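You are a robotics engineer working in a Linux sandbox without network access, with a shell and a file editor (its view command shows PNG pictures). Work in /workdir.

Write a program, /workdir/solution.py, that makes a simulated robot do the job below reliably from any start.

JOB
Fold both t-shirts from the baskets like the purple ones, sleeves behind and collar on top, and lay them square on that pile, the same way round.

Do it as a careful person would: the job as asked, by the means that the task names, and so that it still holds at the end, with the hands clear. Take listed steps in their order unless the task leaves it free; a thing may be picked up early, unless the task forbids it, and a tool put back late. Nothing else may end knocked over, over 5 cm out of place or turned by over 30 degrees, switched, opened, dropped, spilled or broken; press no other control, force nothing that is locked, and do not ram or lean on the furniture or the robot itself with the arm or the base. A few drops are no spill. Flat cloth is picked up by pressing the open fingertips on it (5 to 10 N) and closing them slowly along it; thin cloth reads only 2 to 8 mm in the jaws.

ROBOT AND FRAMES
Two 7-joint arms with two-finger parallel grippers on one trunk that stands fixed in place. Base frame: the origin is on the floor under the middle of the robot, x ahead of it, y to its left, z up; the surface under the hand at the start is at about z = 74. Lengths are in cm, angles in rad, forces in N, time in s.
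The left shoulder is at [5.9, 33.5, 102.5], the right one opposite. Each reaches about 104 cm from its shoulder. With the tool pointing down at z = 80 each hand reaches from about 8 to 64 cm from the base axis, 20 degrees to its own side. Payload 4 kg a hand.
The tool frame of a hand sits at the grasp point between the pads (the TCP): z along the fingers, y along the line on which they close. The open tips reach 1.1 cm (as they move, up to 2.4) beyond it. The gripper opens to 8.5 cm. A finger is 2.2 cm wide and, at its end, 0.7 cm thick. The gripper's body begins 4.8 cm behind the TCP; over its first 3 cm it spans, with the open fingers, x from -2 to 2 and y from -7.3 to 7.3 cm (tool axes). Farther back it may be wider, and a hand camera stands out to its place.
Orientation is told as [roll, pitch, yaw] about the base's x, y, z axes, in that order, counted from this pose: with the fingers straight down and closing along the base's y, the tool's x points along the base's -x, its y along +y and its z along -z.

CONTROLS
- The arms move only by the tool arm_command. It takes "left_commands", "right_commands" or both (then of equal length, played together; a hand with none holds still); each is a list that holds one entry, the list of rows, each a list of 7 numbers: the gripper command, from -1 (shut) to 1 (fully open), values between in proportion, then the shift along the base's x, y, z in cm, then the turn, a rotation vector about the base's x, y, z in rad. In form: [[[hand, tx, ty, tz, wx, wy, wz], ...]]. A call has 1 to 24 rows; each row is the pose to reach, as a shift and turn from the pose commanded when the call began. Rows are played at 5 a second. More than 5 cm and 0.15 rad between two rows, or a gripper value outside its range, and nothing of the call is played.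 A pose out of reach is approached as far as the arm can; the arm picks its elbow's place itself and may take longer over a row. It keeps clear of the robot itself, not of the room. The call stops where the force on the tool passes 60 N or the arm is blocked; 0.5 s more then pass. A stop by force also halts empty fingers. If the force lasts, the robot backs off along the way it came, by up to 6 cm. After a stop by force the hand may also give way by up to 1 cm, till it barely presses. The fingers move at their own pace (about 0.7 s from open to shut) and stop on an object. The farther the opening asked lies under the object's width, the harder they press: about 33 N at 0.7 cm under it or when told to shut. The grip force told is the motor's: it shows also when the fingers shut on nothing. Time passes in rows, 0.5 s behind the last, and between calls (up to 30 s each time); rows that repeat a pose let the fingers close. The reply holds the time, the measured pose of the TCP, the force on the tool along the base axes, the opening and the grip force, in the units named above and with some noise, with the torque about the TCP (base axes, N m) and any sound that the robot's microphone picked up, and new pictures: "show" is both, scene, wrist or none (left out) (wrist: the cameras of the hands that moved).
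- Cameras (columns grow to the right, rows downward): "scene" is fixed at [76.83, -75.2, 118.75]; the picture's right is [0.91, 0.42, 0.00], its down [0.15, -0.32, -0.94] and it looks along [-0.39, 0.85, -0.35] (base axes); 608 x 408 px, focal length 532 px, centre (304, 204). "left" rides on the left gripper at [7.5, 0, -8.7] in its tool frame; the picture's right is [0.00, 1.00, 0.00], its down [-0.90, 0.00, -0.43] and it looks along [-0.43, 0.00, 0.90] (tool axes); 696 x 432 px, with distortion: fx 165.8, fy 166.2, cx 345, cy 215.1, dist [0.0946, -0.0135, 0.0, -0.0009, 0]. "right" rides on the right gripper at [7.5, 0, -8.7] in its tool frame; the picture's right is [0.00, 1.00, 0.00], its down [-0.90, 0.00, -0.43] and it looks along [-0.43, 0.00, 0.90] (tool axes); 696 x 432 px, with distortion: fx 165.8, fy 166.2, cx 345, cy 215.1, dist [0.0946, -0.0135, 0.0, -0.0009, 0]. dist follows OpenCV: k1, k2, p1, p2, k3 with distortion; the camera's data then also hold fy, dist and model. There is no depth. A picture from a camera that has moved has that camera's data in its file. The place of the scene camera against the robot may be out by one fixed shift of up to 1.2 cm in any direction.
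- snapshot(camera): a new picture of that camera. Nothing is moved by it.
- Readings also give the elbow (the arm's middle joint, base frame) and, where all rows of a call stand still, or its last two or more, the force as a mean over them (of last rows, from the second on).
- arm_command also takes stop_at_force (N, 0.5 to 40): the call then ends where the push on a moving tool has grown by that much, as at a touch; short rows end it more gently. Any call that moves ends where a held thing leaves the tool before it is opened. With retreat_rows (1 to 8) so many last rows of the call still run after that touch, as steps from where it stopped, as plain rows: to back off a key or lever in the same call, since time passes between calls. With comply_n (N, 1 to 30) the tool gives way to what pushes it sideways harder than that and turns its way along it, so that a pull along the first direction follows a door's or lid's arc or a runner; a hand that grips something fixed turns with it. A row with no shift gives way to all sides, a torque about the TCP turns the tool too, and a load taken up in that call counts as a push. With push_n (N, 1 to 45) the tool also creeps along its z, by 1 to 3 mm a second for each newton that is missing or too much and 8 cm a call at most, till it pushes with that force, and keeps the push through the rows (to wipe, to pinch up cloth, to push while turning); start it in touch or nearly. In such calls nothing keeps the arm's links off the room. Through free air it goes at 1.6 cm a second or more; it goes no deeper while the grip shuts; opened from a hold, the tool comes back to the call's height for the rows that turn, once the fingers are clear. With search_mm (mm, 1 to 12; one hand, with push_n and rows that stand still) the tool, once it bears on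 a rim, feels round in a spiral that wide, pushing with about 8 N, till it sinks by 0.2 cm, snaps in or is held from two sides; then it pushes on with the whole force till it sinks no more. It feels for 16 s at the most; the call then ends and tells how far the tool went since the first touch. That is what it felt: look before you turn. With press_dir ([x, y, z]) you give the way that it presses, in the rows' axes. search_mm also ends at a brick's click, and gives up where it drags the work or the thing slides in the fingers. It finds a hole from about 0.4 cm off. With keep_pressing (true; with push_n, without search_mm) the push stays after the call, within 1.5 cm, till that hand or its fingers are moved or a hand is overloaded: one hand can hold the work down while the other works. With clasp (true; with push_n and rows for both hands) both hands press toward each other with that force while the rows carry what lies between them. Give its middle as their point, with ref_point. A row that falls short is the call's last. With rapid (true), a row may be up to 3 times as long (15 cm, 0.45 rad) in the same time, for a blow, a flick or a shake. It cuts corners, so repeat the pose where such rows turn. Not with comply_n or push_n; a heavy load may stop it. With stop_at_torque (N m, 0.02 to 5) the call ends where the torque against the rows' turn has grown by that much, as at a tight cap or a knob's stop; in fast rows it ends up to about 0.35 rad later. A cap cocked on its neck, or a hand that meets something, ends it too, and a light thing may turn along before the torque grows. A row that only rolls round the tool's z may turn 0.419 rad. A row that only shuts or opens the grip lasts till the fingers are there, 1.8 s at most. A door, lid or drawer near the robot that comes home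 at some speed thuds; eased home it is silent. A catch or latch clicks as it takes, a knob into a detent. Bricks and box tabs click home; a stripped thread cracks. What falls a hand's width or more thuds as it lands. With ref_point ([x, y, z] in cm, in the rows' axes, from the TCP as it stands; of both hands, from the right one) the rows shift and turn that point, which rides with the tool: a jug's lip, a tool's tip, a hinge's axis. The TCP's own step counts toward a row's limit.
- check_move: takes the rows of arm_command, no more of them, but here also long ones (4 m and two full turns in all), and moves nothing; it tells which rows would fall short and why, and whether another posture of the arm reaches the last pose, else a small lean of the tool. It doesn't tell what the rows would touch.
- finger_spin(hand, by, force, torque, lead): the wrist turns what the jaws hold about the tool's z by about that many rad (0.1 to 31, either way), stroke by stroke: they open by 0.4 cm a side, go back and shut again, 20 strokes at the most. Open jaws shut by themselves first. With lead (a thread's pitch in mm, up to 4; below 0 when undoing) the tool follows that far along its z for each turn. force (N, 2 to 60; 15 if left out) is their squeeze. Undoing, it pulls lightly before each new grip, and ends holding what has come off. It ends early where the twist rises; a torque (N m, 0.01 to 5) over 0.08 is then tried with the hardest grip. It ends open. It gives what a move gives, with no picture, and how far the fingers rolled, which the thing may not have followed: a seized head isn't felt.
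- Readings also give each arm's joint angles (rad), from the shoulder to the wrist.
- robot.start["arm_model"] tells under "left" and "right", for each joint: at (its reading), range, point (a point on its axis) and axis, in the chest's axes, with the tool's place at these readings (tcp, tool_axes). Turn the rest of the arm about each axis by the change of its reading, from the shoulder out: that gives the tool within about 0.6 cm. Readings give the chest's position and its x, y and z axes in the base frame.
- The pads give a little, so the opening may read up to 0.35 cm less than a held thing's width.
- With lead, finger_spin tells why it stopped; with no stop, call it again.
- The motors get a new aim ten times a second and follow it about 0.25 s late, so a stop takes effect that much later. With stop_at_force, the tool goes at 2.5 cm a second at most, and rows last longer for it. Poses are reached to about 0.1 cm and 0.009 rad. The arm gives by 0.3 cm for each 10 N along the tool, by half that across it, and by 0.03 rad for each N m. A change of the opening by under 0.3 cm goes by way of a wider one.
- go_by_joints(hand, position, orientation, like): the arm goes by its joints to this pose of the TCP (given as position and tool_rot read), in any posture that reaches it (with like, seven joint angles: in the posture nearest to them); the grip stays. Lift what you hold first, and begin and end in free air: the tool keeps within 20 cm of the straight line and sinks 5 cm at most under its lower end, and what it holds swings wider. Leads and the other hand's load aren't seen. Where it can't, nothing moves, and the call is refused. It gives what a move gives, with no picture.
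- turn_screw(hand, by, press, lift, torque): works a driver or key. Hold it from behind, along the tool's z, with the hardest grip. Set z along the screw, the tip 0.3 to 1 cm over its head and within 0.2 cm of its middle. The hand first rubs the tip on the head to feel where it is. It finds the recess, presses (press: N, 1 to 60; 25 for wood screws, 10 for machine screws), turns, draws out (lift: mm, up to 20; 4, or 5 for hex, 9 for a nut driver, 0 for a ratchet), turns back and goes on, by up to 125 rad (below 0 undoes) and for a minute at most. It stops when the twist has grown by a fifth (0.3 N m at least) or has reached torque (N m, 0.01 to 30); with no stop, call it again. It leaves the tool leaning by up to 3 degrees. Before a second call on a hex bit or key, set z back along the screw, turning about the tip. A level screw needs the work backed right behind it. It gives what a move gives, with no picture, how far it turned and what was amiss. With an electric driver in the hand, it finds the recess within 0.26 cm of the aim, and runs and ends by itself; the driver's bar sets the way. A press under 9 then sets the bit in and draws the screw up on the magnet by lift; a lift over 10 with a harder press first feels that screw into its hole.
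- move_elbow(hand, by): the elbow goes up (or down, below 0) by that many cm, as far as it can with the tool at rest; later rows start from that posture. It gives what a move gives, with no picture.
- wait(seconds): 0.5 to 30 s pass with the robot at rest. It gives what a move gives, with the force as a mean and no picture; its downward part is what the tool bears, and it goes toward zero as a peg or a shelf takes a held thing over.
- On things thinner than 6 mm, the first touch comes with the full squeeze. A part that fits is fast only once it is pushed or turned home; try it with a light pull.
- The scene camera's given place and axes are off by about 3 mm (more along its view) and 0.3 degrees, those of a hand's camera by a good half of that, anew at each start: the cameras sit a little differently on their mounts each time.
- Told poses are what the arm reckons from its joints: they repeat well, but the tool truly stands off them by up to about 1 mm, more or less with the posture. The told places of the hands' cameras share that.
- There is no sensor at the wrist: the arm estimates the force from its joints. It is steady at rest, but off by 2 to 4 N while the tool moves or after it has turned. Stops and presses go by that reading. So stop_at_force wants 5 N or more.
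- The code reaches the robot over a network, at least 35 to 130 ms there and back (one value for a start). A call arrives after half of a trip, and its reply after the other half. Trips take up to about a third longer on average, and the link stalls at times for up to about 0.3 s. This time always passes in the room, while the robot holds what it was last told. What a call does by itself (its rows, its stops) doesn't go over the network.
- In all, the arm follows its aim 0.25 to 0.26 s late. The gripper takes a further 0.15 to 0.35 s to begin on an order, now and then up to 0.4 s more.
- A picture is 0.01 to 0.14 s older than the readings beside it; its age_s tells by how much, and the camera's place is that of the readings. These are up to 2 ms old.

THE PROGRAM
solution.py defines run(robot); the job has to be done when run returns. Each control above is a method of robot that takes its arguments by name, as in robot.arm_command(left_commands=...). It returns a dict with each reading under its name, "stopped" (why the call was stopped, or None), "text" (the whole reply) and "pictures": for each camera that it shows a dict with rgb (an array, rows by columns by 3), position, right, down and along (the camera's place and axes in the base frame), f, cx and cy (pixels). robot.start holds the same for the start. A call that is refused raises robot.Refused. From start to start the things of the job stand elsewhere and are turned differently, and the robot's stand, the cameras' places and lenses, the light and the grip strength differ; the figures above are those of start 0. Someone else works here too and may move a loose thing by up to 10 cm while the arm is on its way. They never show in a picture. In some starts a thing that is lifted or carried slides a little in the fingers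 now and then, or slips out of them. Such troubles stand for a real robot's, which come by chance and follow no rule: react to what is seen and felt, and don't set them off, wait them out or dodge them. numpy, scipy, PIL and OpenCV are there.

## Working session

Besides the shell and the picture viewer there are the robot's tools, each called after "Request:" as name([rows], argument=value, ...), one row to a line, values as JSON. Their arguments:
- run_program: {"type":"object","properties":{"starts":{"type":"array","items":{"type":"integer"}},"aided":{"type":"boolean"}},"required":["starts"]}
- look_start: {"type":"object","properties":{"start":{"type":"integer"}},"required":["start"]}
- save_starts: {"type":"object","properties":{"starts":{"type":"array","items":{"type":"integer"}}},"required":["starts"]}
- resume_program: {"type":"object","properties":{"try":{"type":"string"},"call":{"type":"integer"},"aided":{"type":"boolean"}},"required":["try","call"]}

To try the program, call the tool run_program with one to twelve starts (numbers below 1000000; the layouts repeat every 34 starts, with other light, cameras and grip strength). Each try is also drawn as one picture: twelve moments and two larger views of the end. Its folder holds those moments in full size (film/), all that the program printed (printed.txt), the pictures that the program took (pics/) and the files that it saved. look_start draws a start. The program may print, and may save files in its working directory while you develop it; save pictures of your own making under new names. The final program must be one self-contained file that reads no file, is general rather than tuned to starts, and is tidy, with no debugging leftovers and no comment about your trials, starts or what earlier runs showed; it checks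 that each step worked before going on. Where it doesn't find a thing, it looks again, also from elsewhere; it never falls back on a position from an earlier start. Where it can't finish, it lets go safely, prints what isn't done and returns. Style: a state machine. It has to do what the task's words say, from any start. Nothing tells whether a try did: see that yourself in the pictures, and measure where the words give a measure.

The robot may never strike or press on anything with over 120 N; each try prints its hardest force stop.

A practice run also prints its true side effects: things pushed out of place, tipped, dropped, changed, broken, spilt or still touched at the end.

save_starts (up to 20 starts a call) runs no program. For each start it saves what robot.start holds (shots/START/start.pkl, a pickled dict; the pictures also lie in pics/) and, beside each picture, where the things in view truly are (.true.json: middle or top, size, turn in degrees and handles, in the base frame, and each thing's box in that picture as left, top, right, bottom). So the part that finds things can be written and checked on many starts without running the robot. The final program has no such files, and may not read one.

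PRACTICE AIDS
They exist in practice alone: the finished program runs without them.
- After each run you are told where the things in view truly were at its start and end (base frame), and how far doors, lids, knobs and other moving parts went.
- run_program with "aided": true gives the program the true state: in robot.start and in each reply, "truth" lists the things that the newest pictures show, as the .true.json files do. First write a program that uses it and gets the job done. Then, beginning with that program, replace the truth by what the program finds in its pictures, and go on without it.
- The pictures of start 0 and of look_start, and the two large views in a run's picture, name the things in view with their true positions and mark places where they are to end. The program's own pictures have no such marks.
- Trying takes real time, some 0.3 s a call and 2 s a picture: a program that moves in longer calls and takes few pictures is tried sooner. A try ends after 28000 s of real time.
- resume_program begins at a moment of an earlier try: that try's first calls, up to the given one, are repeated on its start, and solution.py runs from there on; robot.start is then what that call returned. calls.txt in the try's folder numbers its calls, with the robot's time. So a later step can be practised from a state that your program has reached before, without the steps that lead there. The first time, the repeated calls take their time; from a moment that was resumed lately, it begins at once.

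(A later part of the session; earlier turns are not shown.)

```bash
cd /workdir; cat dev/hook.py dev/lay.py dev/mk.sh dev/e8.py dev/e6.py dev/mock.py dev/stages.py dev/mont.py dev/cam.py
```

```text
import os, time, traceback, pickle
START=int(os.getcwd().split('start')[-1].split('_')[0]) if 'start' in os.getcwd() else -1
MOCK='mock' in os.getcwd()
T0=time.time()
def log(*a):
    with open('log.txt','a') as f: f.write(' '.join(map(str,a))+'\n')
class Spy:
    def __init__(s,r):
        s.r=r; s.start=r.start; s.Refused=r.Refused; s.truth={}; s.n=0; s.last=r.start; s.keep(r.start); s.rec=[]
    def keep(s,rep):
        if 'left_position' in rep: s.last=rep
        for t in rep.get('truth',[]) or []:
            nm=t['name']
            if 'purple' in nm: nm='pile%d'%(t['centre'][2]>76)
            s.truth[nm]=t
        return rep
    def __getattr__(s,k):
        f=getattr(s.r,k)
        def g(*a,**kw):
            s.n+=1; rep=s.keep(f(*a,**kw))
            s.rec.append((s.n,k,kw,{x:y for x,y in rep.items() if x!='pictures'}))
            if rep.get('stopped') or 'short' in rep.get('text',''): log('   !!',s.n,k,rep.get('stopped'),[l[:250] for l in rep['text'].split('\n') if 'short' in l])
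            return rep
        return g
    def log(s,tag):
        r=s.last; o=f"[{tag}] #{s.n} t={r.get('time')} real={time.time()-T0:.0f}"
        for h in HANDS: o+=f" | {np.round(r[h+'_position'],1).tolist()} F{r[h+'_ft_force']} w{r[h+'_gripper_width']}"
        log(o)
        pickle.dump(s.rec,open('rec.pkl','wb'))
LAYOUT={0: {'cb': (53.7, 53.1, -90.0), 'gb': (62.2, -15.6, -104.0), 'pile': (84.5, 49.5), 'x0': 39.0}, 1: {'cb': (58.1, 41.5, -93.0), 'gb': (70.5, -26.8, -100.0), 'pile': (84.5, 39.5), 'x0': 39.0}, 2: {'cb': (60.1, 34.1, -101.0), 'gb': (60.1, -37.5, -82.0), 'pile': (89.5, 34.5), 'x0': 44.0}, 3: {'cb': (60.5, 36.5, -92.0), 'gb': (68.7, -34.6, -105), 'pile': (89.5, 34.5), 'x0': 44.0}, 4: {'cb': (39.6, 34.6, -95.0), 'gb': (49.6, -31.3, -102.0), 'pile': (69.5, 34.5), 'x0': 24.0}, 5: {'cb': (51.4, 38.2, -89.0), 'gb': (56.6, -35.5, -89.0), 'pile': (79.5, 34.5), 'x0': 34.0}, 6: {'cb': (59.3, 62.0, -87.0), 'gb': (68.5, -5.9, -84.0), 'pile': (89.5, 59.5), 'x0': 44.0}, 7: {'cb': (38.8, 71.0, -90.0), 'gb': (35.8, 6.9, -88.0), 'pile': (64.5, 69.5), 'x0': 19.0}, 8: {'cb': (60.3, 64.1, -90), 'gb': (71.6, -5.2, -92), 'pile': (89.5, 64.5), 'x0': 44.0}, 9: {'cb': (59.0, 33.0, -90.0), 'gb': (69.2, -34.5, -121.0), 'pile': (84.5, 29.5), 'x0': 39.0}, 10: {'cb': (61.4, 48.6, -79.0), 'gb': (60.7, -16.8, -77.0), 'pile': (89.5, 49.5), 'x0': 44.0}, 11: {'cb': (43.5, 36.1, -90.0), 'gb': (56.9, -31.3, -69), 'pile': (69.5, 34.5), 'x0': 24.0}, 12: {'cb': (44.2, 51.6, -98.0), 'gb': (49.9, -18.6, -89.0), 'pile': (74.5, 49.5), 'x0': 29.0}, 13: {'cb': (56.8, 60.9, -96.0), 'gb': (66.1, -9.9, -83.0), 'pile': (84.5, 59.5), 'x0': 39.0}, 14: {'cb': (56.4, 42.3, -89.0), 'gb': (72.2, -25.1, -110.0), 'pile': (84.5, 39.5), 'x0': 39.0}, 15: {'cb': (39.0, 70.8, -91.0), 'gb': (44.2, -2.1, -94.0), 'pile':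 (64.5, 69.5), 'x0': 19.0}, 16: {'cb': (51.0, 59.7, -84.0), 'gb': (60.3, -4.8, -98.0), 'pile': (79.5, 59.5), 'x0': 34.0}, 17: {'cb': (59.8, 56.5, -89.0), 'gb': (81.2, -15.6, -116), 'pile': (89.5, 54.5), 'x0': 44.0}, 18: {'cb': (65.3, 51.8, -94.0), 'gb': (85.7, -25.7, -87), 'pile': (94.5, 49.5), 'x0': 49.0}, 19: {'cb': (56.1, 60.9, -77.0), 'gb': (69.9, -19.7, -106), 'pile': (84.5, 59.5), 'x0': 39.0}, 20: {'cb': (56.8, 41.3, -85.0), 'gb': (70.2, -30.2, -69), 'pile': (84.5, 39.5), 'x0': 39.0}, 21: {'cb': (60.5, 44.5, -99.0), 'gb': (80.2, -33.9, -74), 'pile': (89.5, 44.5), 'x0': 44.0}, 22: {'cb': (41.9, 37.0, -87.0), 'gb': (48.6, -40.4, -96.0), 'pile': (69.5, 34.5), 'x0': 24.0}, 23: {'cb': (38.6, 36.3, -86.0), 'gb': (41.5, -32.2, -95.0), 'pile': (69.5, 34.5), 'x0': 24.0}, 24: {'cb': (52.0, 47.9, -87.0), 'gb': (48.3, -25.6, -92.0), 'pile': (79.5, 44.5), 'x0': 34.0}, 25: {'cb': (56.9, 40.4, -89.0), 'gb': (74.7, -33.0, -63), 'pile': (84.5, 39.5), 'x0': 39.0}, 26: {'cb': (53.0, 63.3, -85.0), 'gb': (53.6, -5.1, -102.0), 'pile': (79.5, 64.5), 'x0': 34.0}, 27: {'cb': (60.5, 34.2, -102.0), 'gb': (82.0, -38.9, -118), 'pile': (89.5, 34.5), 'x0': 44.0}, 28: {'cb': (52.5, 35.5, -94.0), 'gb': (56.6, -28.3, -111.0), 'pile': (79.5, 34.5), 'x0': 34.0}, 29: {'cb': (44.8, 40.1, -90.0), 'gb': (60.0, -38.7, -118), 'pile': (74.5, 39.5), 'x0': 29.0}, 30: {'cb': (36.9, 78.6, -81.0), 'gb': (40.2, 9.9, -90.0), 'pile': (64.5, 79.5), 'x0': 19.0}, 31: {'cb': (40.0, 35.1, -86.0), 'gb': (44.3, -38.6, -101.0), 'pile': (69.5, 34.5), 'x0': 24.0}, 32: {'cb': (58.9, 55.4, -94.0), 'gb': (72.3, -16.8, -76), 'pile': (89.5, 54.5), 'x0': 44.0}, 33: {'cb': (43.2, 34.9, -93.0), 'gb': (47.7, -40.6, -67.0), 'pile': (69.5, 34.5), 'x0': 24.0}}
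#!/bin/bash
cd /workdir/dev; cat ../src/p?_*.py hook.py lay.py "$@" > /workdir/solution.py

def run(robot):
    r=Spy(robot); job=Job(r); a=job.arms
    see=job.see_pile
    def see2(pics,reach,swing):
        exp=job.pile; both=a.pictures()
        if not MOCK: see(pics,reach,swing)
        log('   pile',r.n,'exp',exp.centre.round(1),round(exp.angle,1),'est',job.pile.centre.round(1),round(job.pile.angle,1),'true',[(t['centre'],t['yaw']+90,t['tilt']) for n,t in sorted(r.truth.items()) if 'pile' in n],[a.at[h].round(0).astype(int).tolist() for h in HANDS],[r.last[h+'_ft_force'] for h in HANDS])
    job.see_pile=see2
    if MOCK:
        L=LAYOUT[START%34]; job.front=L['x0']; job.wall=L['pile'][1]+19.5; job.pile=job.pile_home=Box(vec(*L['pile']),0.,PILE_SIZE,PILE_TOP)
        job.baskets={h:Box(vec(*L[k][:2]),L[k][2]+90,BASKET_SIZE,BASKET_TOP) for h,k in zip(HANDS,('cb','gb'))}
        job.read_table=lambda p:True
        globals()['find_basket']=lambda p,n,re:job.baskets['right']
    try:
        job.survey(); r.log('survey'); log(job.front,job.wall,job.pile,job.baskets)
        if not MOCK:
            for q in (changed(a.at['right'],(0,5)),changed(a.at['right'],(70,0)),changed(a.at['left'],(0,0))):
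                rep=r.check_move(**a.commands([{'right':q}])); log({k:v for k,v in rep.items() if k!='pictures'})
        try:
            job.make_room()
        except Trouble as e: log('TROUBLE',e); a.move([{'right':changed(a.at['right'],width=3.6)}])
        r.log('room'); log(job.baskets['right'],r.truth.get('grey basket'))
        home=job.pile; far=home.point(11,-7.5)-a.shoulder['right'][:2]
        shift=max(far[1]-np.sqrt(max(103**2-far[0]**2,400)),10); log('shift',shift)
        job.slide_pile(replace(home,centre=home.centre-vec(0,shift))); r.log('fetched')
        if START%2: job.pile=replace(job.pile,top=PILE_TOP+0.01)
        job.slide_pile(home); r.log('returned')
        job.slide_basket(job.basket_home); r.log('restored'); log(job.baskets['right'],r.truth.get('grey basket'))
        job.look_from({'left':home.centre+(-28,-8)}); log([(t['centre'],t['yaw']+90,t['tilt']) for n,t in sorted(r.truth.items()) if 'pile' in n]); r.log('end')
    except Exception: log(traceback.format_exc()[-900:]); r.log('exc')

CELL=0.25
GRIPPER=np.array([(20,432),(145,295),(195,282),(228,268),(262,226),(298,226),(298,270),(276,312),(345,305)])
GM=np.zeros((432,696),np.uint8); cv2.fillPoly(GM,[np.vstack([GRIPPER,(GRIPPER*[-1,1]+[690,0])[::-1]])],1)
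def project(p,P):
    d=P-np.asarray(p['position']); z=d@np.asarray(p['along']); ok=z>0.5; z=np.where(ok,z,1)
    x=d@np.asarray(p['right'])/z; y=d@np.asarray(p['down'])/z
    k1,k2,p1,p2,k3=p['dist']; r2=x*x+y*y; ok&=r2<4.5; g=1+k1*r2+k2*r2*r2+k3*r2**3
    x,y=x*g+2*p1*x*y+p2*(r2+2*x*x), y*g+p1*(r2+2*y*y)+2*p2*x*y
    return np.where(ok,p['f']*x+p['cx'],-9).astype(np.float32),np.where(ok,p['fy']*y+p['cy'],-9).astype(np.float32)
def sil(pics,c,z,tag,R=32):
    X,Y=np.meshgrid(c[0]+R-CELL*np.arange(int(2*R/CELL)),c[1]+R-CELL*np.arange(int(2*R/CELL)),indexing='ij'); P=np.stack([X,Y,np.full_like(X,z)],-1)
    m=np.ones(X.shape,bool); seen=np.zeros(X.shape,bool); out=np.zeros(X.shape+(3,),np.uint8)
    for p in pics[::-1]:
        u,v=project(p,P); im=cv2.remap(p['rgb'],u,v,cv2.INTER_CUBIC); ok=cv2.remap(1-GM,u,v,cv2.INTER_NEAREST)>0
        h=cv2.cvtColor(cv2.GaussianBlur(im,(0,0),0.8),cv2.COLOR_RGB2HSV)
        m&=~ok|((h[...,0]>=17)&(h[...,0]<=34)&(h[...,1]>112)); seen|=ok; out[ok]=im[ok]
    m=cv2.morphologyEx((m&seen).astype(np.uint8),cv2.MORPH_OPEN,np.ones((3,3),np.uint8))
    cv2.imwrite(f'o_{tag}.png',out[:,:,::-1]); pickle.dump((c,R,z),open(f'o_{tag}.pkl','wb'))
    cs=cv2.findContours(m,cv2.RETR_EXTERNAL,cv2.CHAIN_APPROX_NONE)[0]
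    if not cs or MOCK: return None
    k=max(cs,key=cv2.contourArea)[:,0]
    return np.stack([c[0]+R-CELL*k[:,1],c[1]+R-CELL*k[:,0]],1)
class Exp:
    def __init__(s,robot,V):
        s.r=Spy(robot); s.a=Arms(s.r); s.V=V
        s.lay=LAYOUT[START%34]
    def R(s,h,*a,**k): return s.a.reach(h,pose(*a,**k))
    def rise(s,z=100):
        s.a.move({h:s.a.reach(h,changed(s.a.at[h],z=max(z,s.a.at[h][2]))) for h in HANDS})
    def look(s,tag,c=None,z=74.5):
        a=s.a; x,y=(s.hx,s.yc) if c is None else (c[0]-20,c[1])
        Q={h:s.R(h,(x+8,y+SIDE[h]*15),105,0,OPEN,(20,0)) for h in HANDS}
        up={h:a.reach(h,changed(a.at[h],z=max(a.at[h][2],88))) for h in HANDS}
        a.move({h:[up[h],Q[h]] for h in HANDS},show='wrist'); s.r.log(tag)
        T=s.T=s.r.truth.get('yellow t-shirt'); print('    oc',T['own_corners'],'neck',T['neck'],'open',T['lies_open'],'top',T['top_z'])
        s.S=sil([a.reply['pictures'][h] for h in HANDS],(x+20,y),z,tag)
    def pinch(s,Q,park=None):
        a=s.a
        lift={h:1.1*np.sin(np.radians(np.hypot(*q[3:5]))) for h,q in Q.items()}
        P={h:[changed(q,dz=12),changed(q,dz=1.0+lift[h])] for h,q in Q.items()}
        if park:
            for h,q in park.items(): P[h]=[q,q]
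        a.move(P)
        a.move({h:a.at[h] for h in Q},rows=3,push_n=7,press_dir=[0,0,-1])
        a.move({h:changed(a.at[h],width=0) for h in Q},push_n=7,press_dir=[0,0,-1]); s.r.log('pinch')
    def release(s,hs,w=3.5,mode=None):
        a=s.a; mode=mode or s.V['rel']
        if mode=='press':
            a.move({h:changed(a.at[h],z=TABLE+0.6+1.1*np.sin(np.radians(np.hypot(*a.at[h][3:5])))) for h in hs},step=1.5)
        a.move({h:[changed(a.at[h],width=w)]*3+[changed(a.at[h],width=w,dz=1.5),changed(a.at[h],width=w,dz=8)] for h in hs})
    def park(s,h): return s.R(h,(max(s.hx,35),s.yc+SIDE[h]*38 if h=='right' else s.yc+30),103,0,OPEN)
    def arc(s,h,d,way,lean,zend=1.6,n=6):
        q=s.a.at[h]; out=[]
        for k in range(1,n+1):
            t=np.pi*k/n; p=q[:2]+way*d*(1-np.cos(t))/2
            out.append(s.a.reach(h,pose(p,TABLE+zend*k/n+0.4*(1-k/n)+0.36*d*np.sin(t),q[5],0,q[3:5]-way*lean*k/n)))
        return out
    def run(s):
        a,V,L=s.a,s.V,s.lay; print(V)
        a.move({h:s.R(h,(max(a.at[h][0],40),a.at[h][1]-(8 if h=='left' else 10)),107,0,OPEN,(25,0)) for h in HANDS},show='wrist'); s.r.log('survey')
        pickle.dump(s.r.truth,open('truth0.pkl','wb'))
        s.yc=(L['cb'][1]+L['gb'][1])/2; s.hx=max(L['cb'][0]-12,30); yc,hx=s.yc,s.hx
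        T=s.r.truth['yellow t-shirt']; c=vec(*T['centre'][:2]); g=vec(*T['own_corners'][3][:2])+vec(-1.2,-0.5); o=heading(g-c)
        q=a.pinch_pose('left',g,74.6,[o,o+180] if V['cone']=='flip' else [o],3)
        s.pinch({'left':q},{'right':s.park('right')})
        end=vec(max(hx,38)+32,yc-14); way=towards(-42); top=end-47*way
        y1=q[5]+(wrap(-42-o+90)-90 if V['cone']=='same' else wrap(-42-o+180))
        if y1>120: y1-=360
        a.move({'left':[a.reach('left',changed(q,z=100,width=0)),s.R('left',(max(g[0],42),g[1]),126,q[5]),s.R('left',top,124,y1)]+[s.R('left',top+(end-top)*k/4,123-(123-76)*k/4,y1) for k in range(1,5)]})
        s.release(['left'],mode='plain'); s.look('1cone',c=(end[0]-14,yc))
        oc=np.array(s.T['own_corners'])[:,:2]
        if MOCK: oc=np.array([end,end,top+(-3,-8),end])
        far,near=oc[3],oc[2]
        s.pinch({'left':a.pinch_pose('left',near+unit(far-near)*0.5,TABLE,[-42,138],3),'right':a.pinch_pose('right',far+unit(near-far)*0.8,TABLE,[-42,138],3)})
        up={h:a.reach(h,changed(a.at[h],dz=16)) for h in HANDS}
        yw={h:-SIDE[h]*60 for h in HANDS}
        a.move({h:[up[h],s.R(h,(max(hx+8,42),yc+SIDE[h]*20.5),114,yw[h]),s.R(h,(hx+1,yc+SIDE[h]*20.5),109,yw[h]),s.R(h,(hx+18,yc+SIDE[h]*20.5),93,yw[h]),s.R(h,(hx+33,yc+SIDE[h]*19),81,yw[h])] for h in HANDS})
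        s.release(HANDS,mode='plain'); s.look('2pair')
        oc=np.array(s.T['own_corners'])[:,:2]
        if MOCK: oc=np.array([[hx+2,yc+16],[hx+2,yc-16]])
        C=dict(zip(HANDS,sorted(oc[:2],key=lambda p:-p[1]))); across=unit(C['left']-C['right']); along=vec(across[1],-across[0]); rot=heading(along)
        yw={h:{'y':0,'x':-90*SIDE[h],'d':45*SIDE[h]}[V['hem']] for h in HANDS}
        ins={'y':(1.0,1.0),'x':(1.0,1.2),'d':(1.0,1.0)}[V['hem']]
        s.pinch({h:a.pinch_pose(h,C[h]+along*ins[0]-across*SIDE[h]*ins[1],TABLE,[rot+yw[h]],3) for h in HANDS})
        half=np.linalg.norm(a.at['left'][:2]-a.at['right'][:2])/2+V['tight']; print('half',half)
        W=lambda h,x,z,t=0:s.R(h,(hx+x,yc+SIDE[h]*half),z,yw[h],0,(t,0))
        a.move({h:[W(h,12,90),W(h,26,106),W(h,40,119),W(h,44,117),W(h,33,106.5,20),W(h,20,93.5,20),W(h,8,82,V['t']),W(h,3,77,V['t']),W(h,0.5,75.6,V['t'])] for h in HANDS})
        s.release(HANDS); s.look('3flat')
        oc=np.array(s.T['own_corners'])[:,:2]; neck=vec(*s.T['neck'][:2])
        if MOCK: oc=np.array([[hx,yc+16],[hx,yc-16]]); neck=vec(hx+38,yc)
        C=dict(zip(HANDS,sorted(oc[:2],key=lambda p:-p[1]))); o=(C['left']+C['right'])/2; along=unit(neck-o); across=vec(-along[1],along[0]); rot=heading(along)
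        top=41.0; edge={h:(21,15.75) for h in HANDS}
        if s.S is not None:
            u,v=(s.S-o)@along,(s.S-o)@across; top=u.max()
            edge={h:(np.max(SIDE[h]*v[np.abs(u-(top-12))<1]),np.max(SIDE[h]*v[np.abs(u-3)<1])) for h in HANDS}
        print('top',top,'edge',edge)
        def fold(items):
            Q={}; D={}
            for h,sd,k in items:
                e=edge[sd][k]; Q[h]=a.pinch_pose(h,o+along*((top-12),2.5)[k]+across*SIDE[sd]*(e-1.0),TABLE,[rot],3); D[h]=2*(e-1.0-9.3)-1.5-0.5
            other=[h for h in HANDS if h not in Q]
            s.pinch(Q,{h:s.park(h) for h in other})
            a.move({h:s.arc(h,D[h],-across*SIDE[sd],V['lean']) for h,sd,k in items},step=2.5)
            s.release(list(Q))
        for sd in HANDS:
            ot=HANDS[sd=='left']
            if V['side']=='two': fold([(sd,sd,0),(ot,sd,1)])
            else:
                for k in ((0,1) if V['side']=='sleeve' else (1,0)): fold([(sd,sd,k)])
            s.look('4'+sd)
        hem=0; mid=0; hw=9.4
        if s.S is not None:
            u,v=(s.S-o)@along,(s.S-o)@across; top=u.max(); vv=v[np.abs(u-4)<1]; mid=(vv.max()+vv.min())/2; hw=(vv.max()-vv.min())/2; hem=np.median(u[(np.abs(v-mid)<7)&(u<8)])
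        print('strip',hem,top,mid,hw)
        if V['len']=='x': Q={h:a.pinch_pose(h,o+along*(hem+1.3)+across*(mid+SIDE[h]*7),TABLE,[rot-90*SIDE[h]],3.6,25) for h in HANDS}
        else: Q={h:a.pinch_pose(h,o+along*(hem+1.6)+across*(mid+SIDE[h]*(hw-1.2)),TABLE,[rot],3.6)+vec(0,0,0,0,-SIDE[h]*8,0,0) for h in HANDS}
        s.pinch(Q)
        a.move({h:s.arc(h,2*(top-22.4-hem-1.5)-2.5,along,0,3.0,8) for h in HANDS},step=3)
        s.release(HANDS,mode='plain'); s.look('5len')
        near=18; mid=0; top=41
        if s.S is not None:
            u,v=(s.S-o)@along,(s.S-o)@across; top=u.max(); vv=v[np.abs(u-u.min()-3)<1]; mid=(vv.max()+vv.min())/2; near=np.min(u[np.abs(v-mid)<2]); print('pack',near,top,mid,vv.max()-vv.min())
        w=V['w']; q=a.pinch_pose('left',o+along*(near+w/2-0.6)+across*mid,TABLE+1,[rot-90],w)+vec(0,0,0,8,0,0,0)
        s.pinch({'left':q},{'right':s.park('right')})
        P=s.r.truth.get('pile1',{'centre':[L['cb'][0]+29,L['pile'][1]]})['centre']; P=vec(*P[:2]); ln=top-near-w/2; e=P-vec(11.45-w/2,0); g=a.at['left'][:2]
        W=lambda p,z,y,t=0:s.R('left',p,z,y,0,(t,0))
        a.move({'left':[W(g+(6,0),84,-90),W(g+(14,0),100,-90),W(g+(12,3),106,-60),W(e+(ln,0),104,90)]},show='both'); s.r.log('hang')
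        a.move({'left':[W(e+(ln+1,0),78.2+ln+1,90,30),W(e+(ln/2,0),78.2+ln/2+1.5,90,35),W(e+(2,0),83,90,40),W(e,80.2,90,40)]},step=3)
        q=a.at['left']; a.move({'left':[changed(q,width=3)]*3+[changed(q,width=3,dx=-3,dz=2),changed(q,width=3,dx=-4,dz=10)]})
        a.move({'left':s.R('left',P+(-16,0),106,0,OPEN,(25,0))},show='both'); s.r.log('end')
        T=s.r.truth['yellow t-shirt']; print(T); print(s.r.truth.get('pile1'))
        sil([a.reply['pictures']['left']],P,80,'6end',20)
VAR={22:'same y 0 0 plain two 0 x 4',33:'same x 0 30 plain two 30 y 4',31:'same d 0 0 press two 30 x 6',5:'flip y 0.5 0 press sleeve 0 y 6',24:'same x 0.5 30 press sleeve 30 x 5',29:'flip d 0.5 20 plain sleeve 30 y 5',
     19:'same y 0.5 20 plain hem 30 x 4',21:'flip x 0 30 plain hem 0 y 4',20:'same d 1 0 press hem 30 x 6',25:'same y 1 20 press sleeve 15 y 3',15:'same x 1 30 plain sleeve 15 x 3',17:'flip d 0 0 plain sleeve 0 x 5'}
def run(robot):
    v=VAR[START%34].split(); V=dict(zip('cone hem tight t rel side lean len w'.split(),[float(x) if x[0].isdigit() else x for x in v]))
    try: Exp(robot,V).run()
    except Exception: print(traceback.format_exc()[-900:])
"""Kinematics-only stand-in for the robot: dry-runs motion code."""
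import numpy as np, pickle, json, sys, os, runpy
from scipy.spatial.transform import Rotation as Rot
RT=np.diag([-1.,1.,-1.])
def rv(v):
    a=np.linalg.norm(v)
    if a<1e-12: return np.eye(3)
    k=v/a; K=np.array([[0,-k[2],k[1]],[k[2],0,-k[0]],[-k[1],k[0],0]])
    return np.eye(3)+np.sin(a)*K+(1-np.cos(a))*K@K
class Arm:
    def __init__(s,m,chest):
        s.at=np.array(m['at']); s.pt=np.array(m['point'])+chest; s.ax=np.array(m['axis']); s.ax/=np.linalg.norm(s.ax,axis=1)[:,None]
        s.rng=np.array(m['range']); s.tcp=np.array(m['tcp'])+chest; s.R=Rot.from_matrix(np.array(m['tool_axes']).T).as_matrix(); s.j=s.at.copy()
    def fk(s,j):
        R=np.eye(3); t=np.zeros(3); P=[]; Z=[]
        for i in range(7):
            P.append(R@s.pt[i]+t); Z.append(R@s.ax[i]); Q=rv(s.ax[i]*(j[i]-s.at[i]))
            t=t+R@(s.pt[i]-Q@s.pt[i]); R=R@Q
        return R@s.tcp+t,R@s.R,np.array(P),np.array(Z)
    def ik(s,p,R,j=None,its=30,pull=0.03):
        j=s.j.copy() if j is None else j.copy()
        for it in range(its):
            c,M,P,Z=s.fk(j); e=np.r_[p-c,30*Rot.from_matrix(R@M.T).as_rotvec()]
            if it>1 and np.linalg.norm(e)<0.02: break
            J=np.vstack([np.cross(Z,c-P).T,30*Z.T]); Ji=J.T@np.linalg.inv(J@J.T+0.5*np.eye(6))
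            d=Ji@e
            if it<2: d+=(np.eye(7)-Ji@J)@(-pull*np.array([0,0,1,0,1,0,0])*j)
            d*=min(1,0.3/max(np.abs(d).max(),1e-9)); j=np.clip(j+d,s.rng[:,0],s.rng[:,1])
        c,M,P,Z=s.fk(j)
        return j,np.linalg.norm(p-c),Rot.from_matrix(R@M.T).magnitude()
class Refused(Exception): pass
def segd(a,b,c,d):
    t=np.linspace(0,1,9)[:,None]; X=a+(b-a)*t; Y=c+(d-c)*t
    return np.linalg.norm(X[:,None]-Y[None],axis=2).min()
class Mock:
    Refused=Refused
    def __init__(s,n):
        s.start=pickle.load(open(f'/workdir/shots/{n%34}/start.pkl','rb')); th={}
        for c in ('scene','right','left'):
            for t in json.load(open(f'/workdir/shots/{n%34}/pics/000_{c}.true.json'))['things']: th[t['name']]=t
        s.th=th; s.start['truth']=list(th.values())
        s.arm={h:Arm(s.start['arm_model'][h],np.array(s.start['chest position'])) for h in ('left','right')}
        s.g={'left':1,'right':1}; s.t=0; s.warn=set(); s.wall=pickle.load(open('/workdir/dev/layouts.pkl','rb'))[n%34]['pile'][1]+17; s.n=0
    def reply(s,stopped=None,text=''):
        r={'time':round(s.t,1),'stopped':stopped,'text':text,'pictures':s.start['pictures'],'truth':s.start['truth']}
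        for h,a in s.arm.items():
            p,R,P,Z=a.fk(a.j)
            r.update({h+'_position':p.round(2).tolist(),h+'_tool_rot':Rot.from_matrix(R@RT.T).as_euler('xyz').round(3).tolist(),h+'_ft_force':[0,0,0],
              h+'_gripper_width':round(max(0.4,4.25*(1+s.g[h])),2),h+'_finger_force':20 if s.g[h]<-0.9 else 0,h+'_elbow':P[3].round(1).tolist(),h+'_joint angles':a.j.round(3).tolist()})
        return r
    def segs(s,h):
        p,R,P,Z=s.arm[h].fk(s.arm[h].j)
        return [(P[1],P[3],5),(P[3],P[5],4.7),(P[5],p-12*R[:,2],4.7),(p-12*R[:,2],p-2*R[:,2],3.5),(p+R@[7.5,0,-8.7],p+R@[5,0,-12],2.2)]
    def check(s):
        L,Rr=s.segs('left'),s.segs('right')
        d=min(segd(a,b,c,e)-r-q for a,b,r in L for c,e,q in Rr)
        if d<2: s.warn.add(f'call {s.n}: arms close')
        if max(max(a[1],b[1])+r for a,b,r in L)>s.wall+3: s.warn.add(f'call {s.n}: wall')
        for S in (L,Rr):
            if min(min(a[2],b[2])-r for a,b,r in S[:3]+S[4:])<75: s.warn.add(f'call {s.n}: table')
    def arm_command(s,left_commands=None,right_commands=None,**kw):
        s.n+=1; C={h:np.array(c[0]) for h,c in (('left',left_commands),('right',right_commands)) if c}; B={}
        k=3 if kw.get('rapid') else 1
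        for h,c in C.items():
            if not 1<=len(c)<=24: raise Refused('rows')
            prev=np.zeros(7)
            for r in c:
                if np.linalg.norm(r[1:4]-prev[1:4])>5*k or Rot.from_matrix(rv(r[4:])@rv(prev[4:]).T).magnitude()>0.15*k or abs(r[0])>1: raise Refused('step')
                prev=r
            B[h]=s.arm[h].fk(s.arm[h].j)[:2]
        for i in range(len(c)):
            s.t+=0.2
            for h,c in C.items():
                a=s.arm[h]; a.j,e,w=a.ik(B[h][0]+c[i,1:4],rv(c[i,4:])@B[h][1]); s.g[h]=c[i,0]
                if e>0.5 or w>0.03:
                    s.warn.add(f'call {s.n}: {h} short by {e:.1f} {w:.2f} j={a.j.round(2)}'); return s.reply(text='short by')
            s.check()
        s.t+=0.55
        return s.reply()
    def snapshot(s,camera): return s.reply()
    def wait(s,seconds): s.t+=seconds; return s.reply()
if __name__=='__main__':
    for n in map(int,sys.argv[1:]):
        d=f'/tmp/mock_start{n}'; os.makedirs(d,exist_ok=True); os.chdir(d)
        if os.path.exists('log.txt'): os.remove('log.txt')
        m=Mock(n)
        try: runpy.run_path('/workdir/solution.py')['run'](m)
        except Exception as e:
            import traceback; print(''.join(traceback.format_exc().splitlines(True)[-7:]))
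        print(n,'t',round(m.t),'calls',m.n,sorted(m.warn))
import sys,glob,cv2,numpy as np,os
# usage: stages.py run size tags(comma) [starts]
run,S,tags=sys.argv[1],int(sys.argv[2]),sys.argv[3].split(','); sel=sys.argv[4:]
ds=[f'/workdir/runs/{run}_start{s}' for s in sel] or sorted(glob.glob(f'/workdir/runs/{run}_start*'))
cols=[]
for d in ds:
    col=[]
    for t in tags:
        f=f'{d}/o_{t}.png'; im=cv2.resize(cv2.imread(f),(S,S),interpolation=cv2.INTER_AREA) if os.path.exists(f) else np.zeros((S,S,3),np.uint8)
        cv2.putText(im,d.split('start')[-1]+' '+t,(2,11),0,0.4,(0,0,255),1); col.append(im)
    cols.append(np.hstack(col))
cv2.imwrite('/workdir/view/a.jpg',np.vstack(cols),[cv2.IMWRITE_JPEG_QUALITY,92])
import sys, cv2, numpy as np
# usage: mont.py out cols scale files...
out,cols,sc=sys.argv[1],int(sys.argv[2]),float(sys.argv[3]); fs=sys.argv[4:]
ims=[]
for f in fs:
    im=cv2.imread(f); im=cv2.resize(im,None,fx=sc,fy=sc,interpolation=cv2.INTER_AREA if sc<1 else cv2.INTER_CUBIC)
    cv2.putText(im,f.split('/')[-1][:-4],(3,14),0,0.5,(0,0,255),1); ims.append(im)
H=max(i.shape[0] for i in ims); W=max(i.shape[1] for i in ims)
ims=[cv2.copyMakeBorder(i,0,H-i.shape[0],0,W-i.shape[1],0) for i in ims]
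while len(ims)%cols: ims.append(np.zeros_like(ims[0]))
cv2.imwrite(out,np.vstack([np.hstack(ims[i:i+cols]) for i in range(0,len(ims),cols)]),[cv2.IMWRITE_JPEG_QUALITY,90])
import numpy as np, cv2, json, pickle
def project(p, P):
    d=np.asarray(P,float)-np.asarray(p['position'])
    x=d@np.asarray(p['right']); y=d@np.asarray(p['down']); z=d@np.asarray(p['along'])
    ok=z>0.5
    z=np.where(ok,z,1.0)
    x=x/z; y=y/z
    if 'dist' in p:
        k1,k2,p1,p2,k3=p['dist']
        r2=x*x+y*y
        ok=ok&(r2<5.5)
        g=1+k1*r2+k2*r2*r2+k3*r2**3
        x,y=x*g+2*p1*x*y+p2*(r2+2*x*x), y*g+p1*(r2+2*y*y)+2*p2*x*y
    u=p['f']*x+p['cx']; v=p.get('fy',p['f'])*y+p['cy']
    return np.stack([np.where(ok,u,-1),np.where(ok,v,-1)],-1)
def ortho(p,x0,x1,y0,y1,res=0.2,z=74.0,grid=True):
    # up = +x, left = +y
    xs=np.arange(x1,x0,-res); ys=np.arange(y1,y0,-res)
    X,Y=np.meshgrid(xs,ys,indexing='ij')
    uv=project(p,np.stack([X,Y,np.full_like(X,z)],-1)).astype(np.float32)
    im=cv2.remap(p['rgb'],uv[...,0],uv[...,1],cv2.INTER_CUBIC)
    if grid:
        im=im.copy()
        for x in range(int(np.ceil(x0/10))*10,int(x1)+1,10):
            r=int(round((x1-x)/res)); cv2.putText(im,str(x),(0,r+4),0,0.4,(255,0,0),1)
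            for y in range(int(np.ceil(y0/10))*10,int(y1)+1,10):
                c=int(round((y1-y)/res)); cv2.drawMarker(im,(c,r),(255,0,0),cv2.MARKER_CROSS,5,1)
        for y in range(int(np.ceil(y0/10))*10,int(y1)+1,10):
            c=int(round((y1-y)/res)); cv2.putText(im,str(y),(c-8,10),0,0.4,(255,0,0),1)
    return im
def loadpic(path):
    p=json.load(open(path[:-4]+'.json')); p['rgb']=cv2.imread(path)[:,:,::-1].copy(); return p
def save(path,im): cv2.imwrite(path,im[:,:,::-1],[cv2.IMWRITE_JPEG_QUALITY,90] if path.endswith('jpg') else [])
```

View /workdir/start0/pics/000_scene.png

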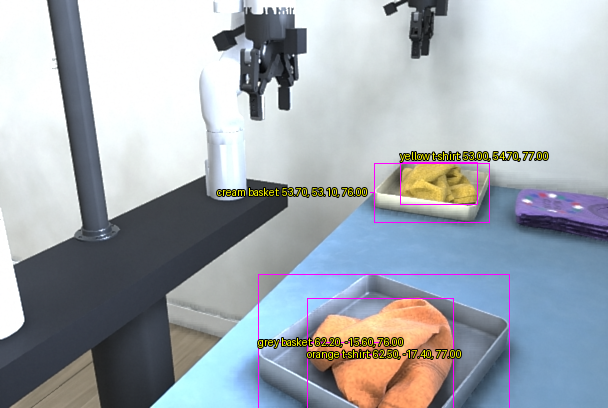

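```bash
cd /workdir; ls runs/012_start345 runs/012_start345/pics | head -70; python3 dev/stages.py 012 200 1cone,2pair,3flat,4left,4right,5len,6end 345 355 357 359 360 361; cp view/a.jpg view/b.jpg; python3 dev/stages.py 012 200 1cone,2pair,3flat,4left,4right,5len,6end 362 364 365 369 371 373
```

```text
runs/012_start345:
calls.txt
film
film.png
log.txt
o_1cone.pkl
o_1cone.png
o_2pair.pkl
o_2pair.png
o_3flat.pkl
o_3flat.png
o_4left.pkl
o_4left.png
pics
printed.txt
solution.py
truth0.pkl

runs/012_start345/pics:
000_left.json
000_left.png
000_right.json
000_right.png
000_scene.json
000_scene.png
001_left.json
001_left.png
001_right.json
001_right.png
012_left.json
012_left.png
012_right.json
012_right.png
023_left.json
023_left.png
023_right.json
023_right.png
035_left.json
035_left.png
035_right.json
035_right.png
052_left.json
052_left.png
052_right.json
052_right.png
```

View /workdir/view/b.jpg

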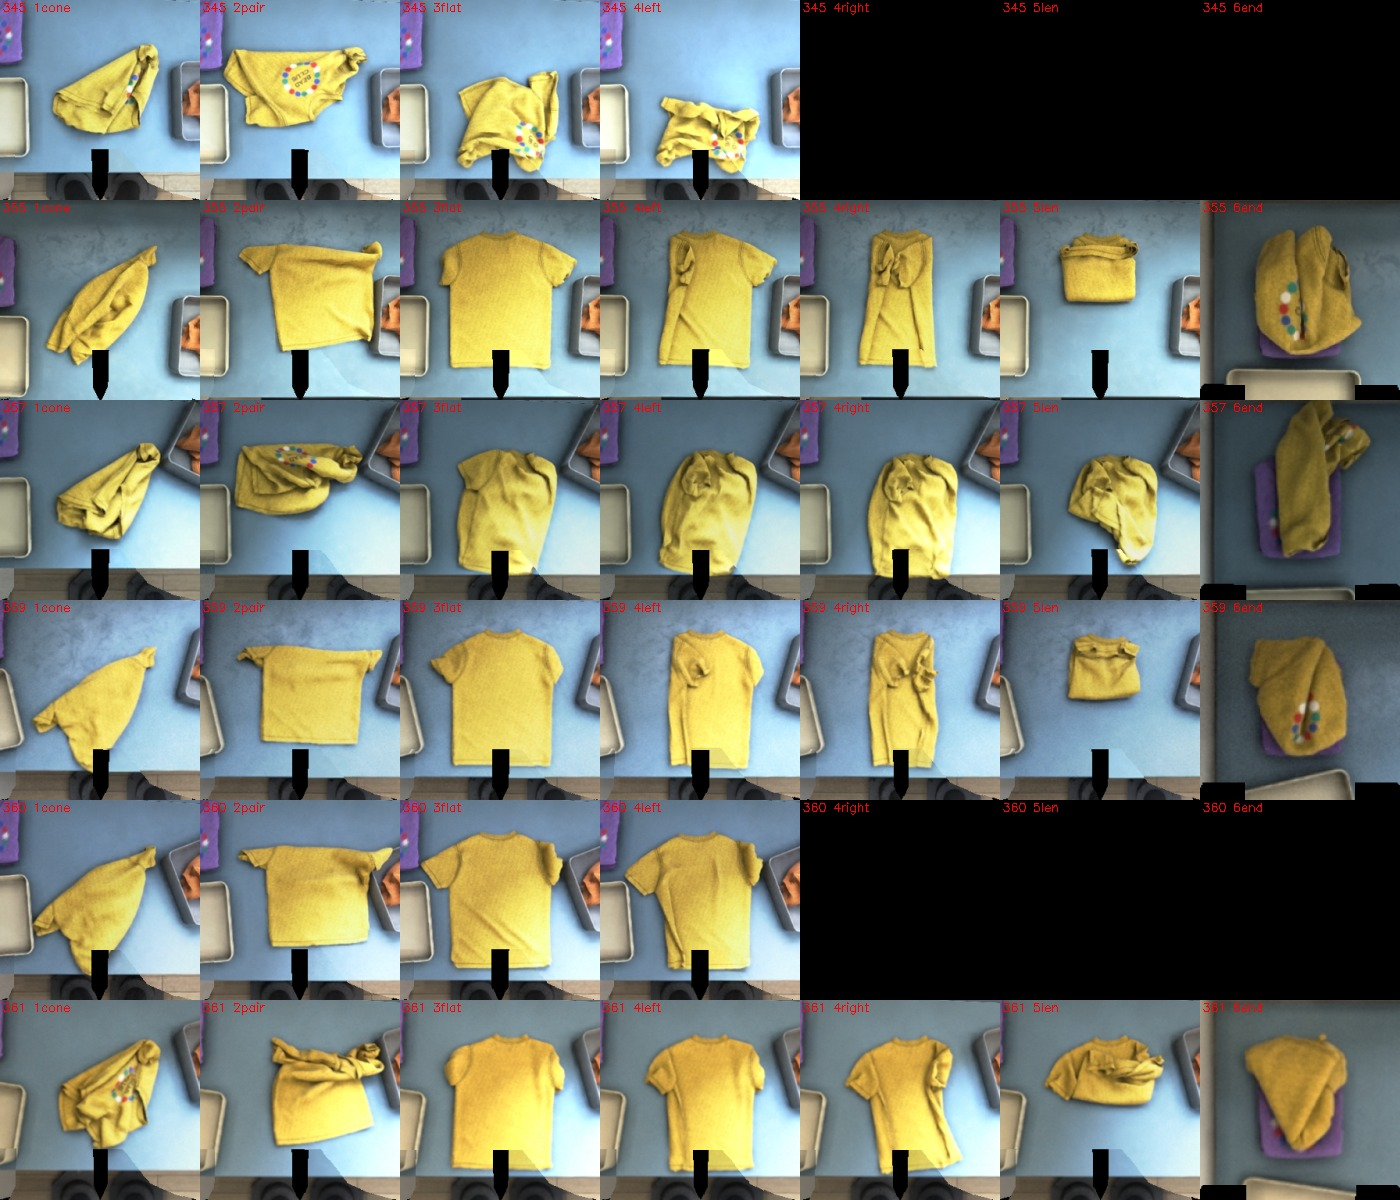

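View /workdir/view/a.jpg

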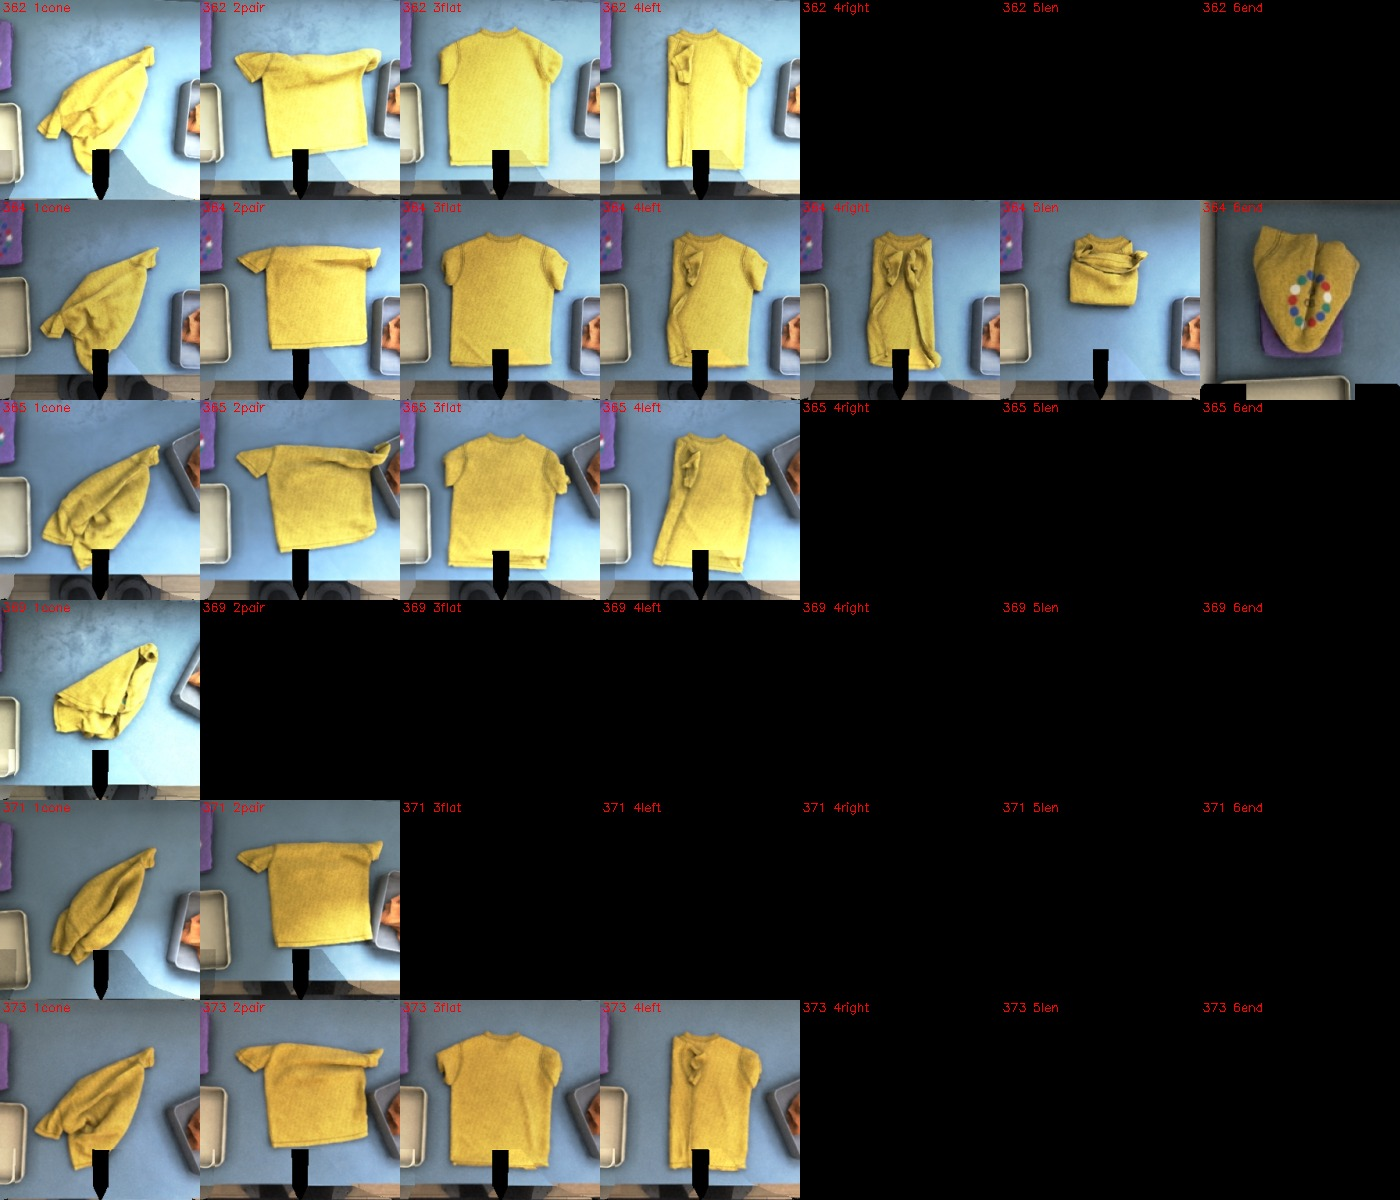

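```bash
cd /workdir/runs; for d in 012_*; do echo "== $d"; grep -h '!!' $d/log.txt $d/printed.txt | cut -c1-260 | head -4; tail -2 $d/printed.txt | cut -c1-200; done; echo; grep -l -i 'left the\|slip' */log.txt */printed.txt */calls.txt 2>/dev/null
```

```text
== 012_start345
== 012_start355
== 012_start357
== 012_start359
== 012_start360
== 012_start361
== 012_start362
== 012_start364
== 012_start365
== 012_start369
== 012_start371
== 012_start373

012_start365/log.txt
012_start369/log.txt
012_start373/log.txt
008_start4/printed.txt
008_start72/printed.txt
```

```bash
cd /workdir; cat dev/v3.py | head -40; cat runs/012_start355/calls.txt | cut -c1-150 | head -20; cat runs/012_start355/log.txt | cut -c1-220 | head -30
```

```text
import glob,pickle,time,sys
src=open('/workdir/src/p0_head.py').read()+open('/workdir/src/p1_vision.py').read()
exec(src.replace("return best[:2], best[2], scores.max()","globals()['FIT']=scores.max(); return best[:2], best[2], scores.max()"))
from cam import loadpic
exec(open('lay.py').read())
for n in range(36):
    P=[loadpic(f'/workdir/shots/{n}/pics/000_{h}.png') for h in HANDS]; L=LAYOUT[n%34]
    x0=find_table_edge(P,0,-1,(0,-80),(70,110)); H=find_heaps(P,x0 or 15); pp=find_purple(P)
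    print(n,x0,L['x0'],[np.round(h).tolist() for h in H],L['cb'][:2],L['gb'][:2],pp is not None and np.round(pp).tolist(),L['pile'],[np.round(p['position']).tolist() for p in P])
1 5.3 s arm_command
2 10.1 s arm_command
3 11.2 s arm_command
4 13.5 s arm_command
5 18.9 s arm_command
6 24.2 s arm_command
7 26.7 s arm_command
8 29.8 s arm_command
9 32.9 s arm_command
10 35.9 s arm_command
11 37.1 s arm_command
12 38.4 s arm_command
13 44.5 s arm_command
14 46.4 s arm_command
15 49.7 s arm_command
16 52.8 s arm_command
17 57.4 s arm_command
18 58.5 s arm_command
19 60.1 s arm_command
20 65.6 s arm_command
{'cone': 'same', 'hem': 'x', 'tight': 1.0, 't': 30.0, 'rel': 'plain', 'side': 'sleeve', 'lean': 15.0, 'len': 'x', 'w': 3.0}
[survey] #1 t=5.3 real=8 | [40.8, 54.1, 109.2] Fz-2.8 w8.51 | [44.3, -1.9, 109.2] Fz-1.5 w8.51
[pinch] #4 t=13.5 real=77 | [30.8, 79.5, 77.2] Fz7.3 w0.48 | [35.0, -3.7, 105.4] Fz0.1 w8.51
[1cone] #9 t=32.9 real=245 | [43.2, 49.4, 107.3] Fz-3.0 w8.51 | [43.2, 19.4, 107.2] Fz-1.0 w8.51
    oc [[56.0, 33.7, 74.4], [35.9, 41.9, 74.4], [42.4, 51.2, 74.6], [70.5, 20.7, 74.1]] neck [57.1, 36.9, 74.4] open 0.41 top 79.4
[pinch] #12 t=38.4 real=282 | [42.7, 50.7, 76.6] Fz7.8 w0.25 | [68.6, 21.2, 77.0] Fz6.8 w0.56
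[2pair] #16 t=52.8 real=419 | [37.3, 49.4, 107.3] Fz-3.8 w8.51 | [37.2, 19.3, 107.2] Fz0.0 w8.51
    oc [[37.2, 12.6, 74.2], [34.3, 40.2, 74.6], [65.0, 53.0, 74.4], [64.6, 14.6, 74.4]] neck [57.8, 30.4, 74.2] open 0.7 top 78.4
[pinch] #19 t=60.1 real=467 | [35.2, 40.0, 76.8] Fz8.1 w0.28 | [38.2, 14.0, 76.8] Fz6.1 w0.28
half 13.586842854758542
[3flat] #23 t=74.6 real=564 | [37.2, 49.3, 107.3] Fz-2.6 w8.51 | [37.3, 19.3, 107.2] Fz-1.7 w8.51
    oc [[29.7, 19.0, 74.6], [29.0, 49.6, 74.8], [58.1, 50.6, 74.1], [62.5, 10.7, 75.1]] neck [71.1, 34.5, 74.2] open 0.94 top 77.1
top 42.63178629232497 edge {'left': (np.float64(18.39936972410148), np.float64(16.035923788369136)), 'right': (np.float64(23.351348833276294), np.float64(13.96852236001609))}
[pinch] #26 t=79.7 real=594 | [60.1, 51.8, 76.9] Fz7.1 w0.39 | [34.9, -3.7, 105.4] Fz-0.8 w8.51
[pinch] #31 t=91.0 real=670 | [32.2, 49.4, 76.5] Fz1.0 w0.0 | [35.0, -3.6, 105.4] Fz-0.7 w8.51
[4left] #34 t=97.4 real=684 | [37.3, 49.3, 107.3] Fz-3.3 w8.48 | [37.2, 19.4, 107.3] Fz-1.0 w8.51
    oc [[29.8, 19.1, 74.9], [29.8, 45.4, 75.6], [58.6, 40.9, 76.5], [62.5, 10.7, 75.1]] neck [71.1, 34.6, 74.2] open 0.79 top 77.4
[pinch] #37 t=103.5 real=714 | [35.0, 64.4, 105.4] Fz-1.6 w8.48 | [59.9, 12.3, 76.7] Fz6.9 w0.36
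[pinch] #42 t=116.1 real=781 | [35.0, 64.4, 105.4] Fz-2.8 w8.48 | [31.9, 21.3, 76.4] Fz7.0 w0.0
[4right] #45 t=122.5 real=808 | [37.1, 49.3, 107.3] Fz-3.1 w8.48 | [37.2, 19.3, 107.2] Fz-1.7 w8.51
    oc [[29.2, 25.9, 74.7], [29.9, 45.4, 75.6], [59.0, 41.6, 76.8], [61.3, 35.0, 76.3]] neck [71.3, 34.0, 74.2] open 0.59 top 77.3
strip 1.7746203565830165 42.87938824176133 1.5324973861970577 11.502263232703996
[pinch] #48 t=130.6 real=855 | [32.4, 43.9, 76.8] Fz7.4 w0.31 | [32.6, 28.0, 76.8] Fz5.6 w0.31
[5len] #51 t=141.4 real=928 | [37.2, 49.3, 107.2] Fz-1.7 w8.51 | [37.1, 19.4, 107.3] Fz-0.9 w8.51
    oc [[64.1, 27.5, 78.2], [64.0, 44.4, 78.0], [58.3, 41.8, 76.7], [60.2, 35.0, 76.1]] neck [70.3, 33.6, 74.2] open 0.31 top 79.4
pack 20.395215087260716 41.922512993395415 0.8116972734182832 20.75694746369242
[pinch] #54 t=149.1 real=969 | [50.4, 35.1, 76.9] Fz6.0 w0.36 | [35.0, -3.6, 105.4] Fz-0.6 w8.51
[hang] #56 t=157.5 real=1040 | [73.5, 69.0, 106.0] Fz-3.3 w0.31 | [35.0, -3.6, 105.4] Fz-0.1 w8.51
[end] #59 t=166.6 real=1097 | [47.4, 69.6, 108.2] Fz-2.9 w8.51 | [35.0, -3.6, 105.4] Fz-0.6 w8.51
{'name': 'yellow t-shirt', 'centre': [66.3, 69.1, 80.4], 'corners': [[54.0, 71.3, 80.3], [60.5, 56.3, 77.4], [74.9, 62.9, 79.1], [76.5, 76.1, 79.5]], 'top_z': 85.1, 'own_corners': [[72.3, 72.6, 78.5], [71.6, 64.0, 78.3],
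```

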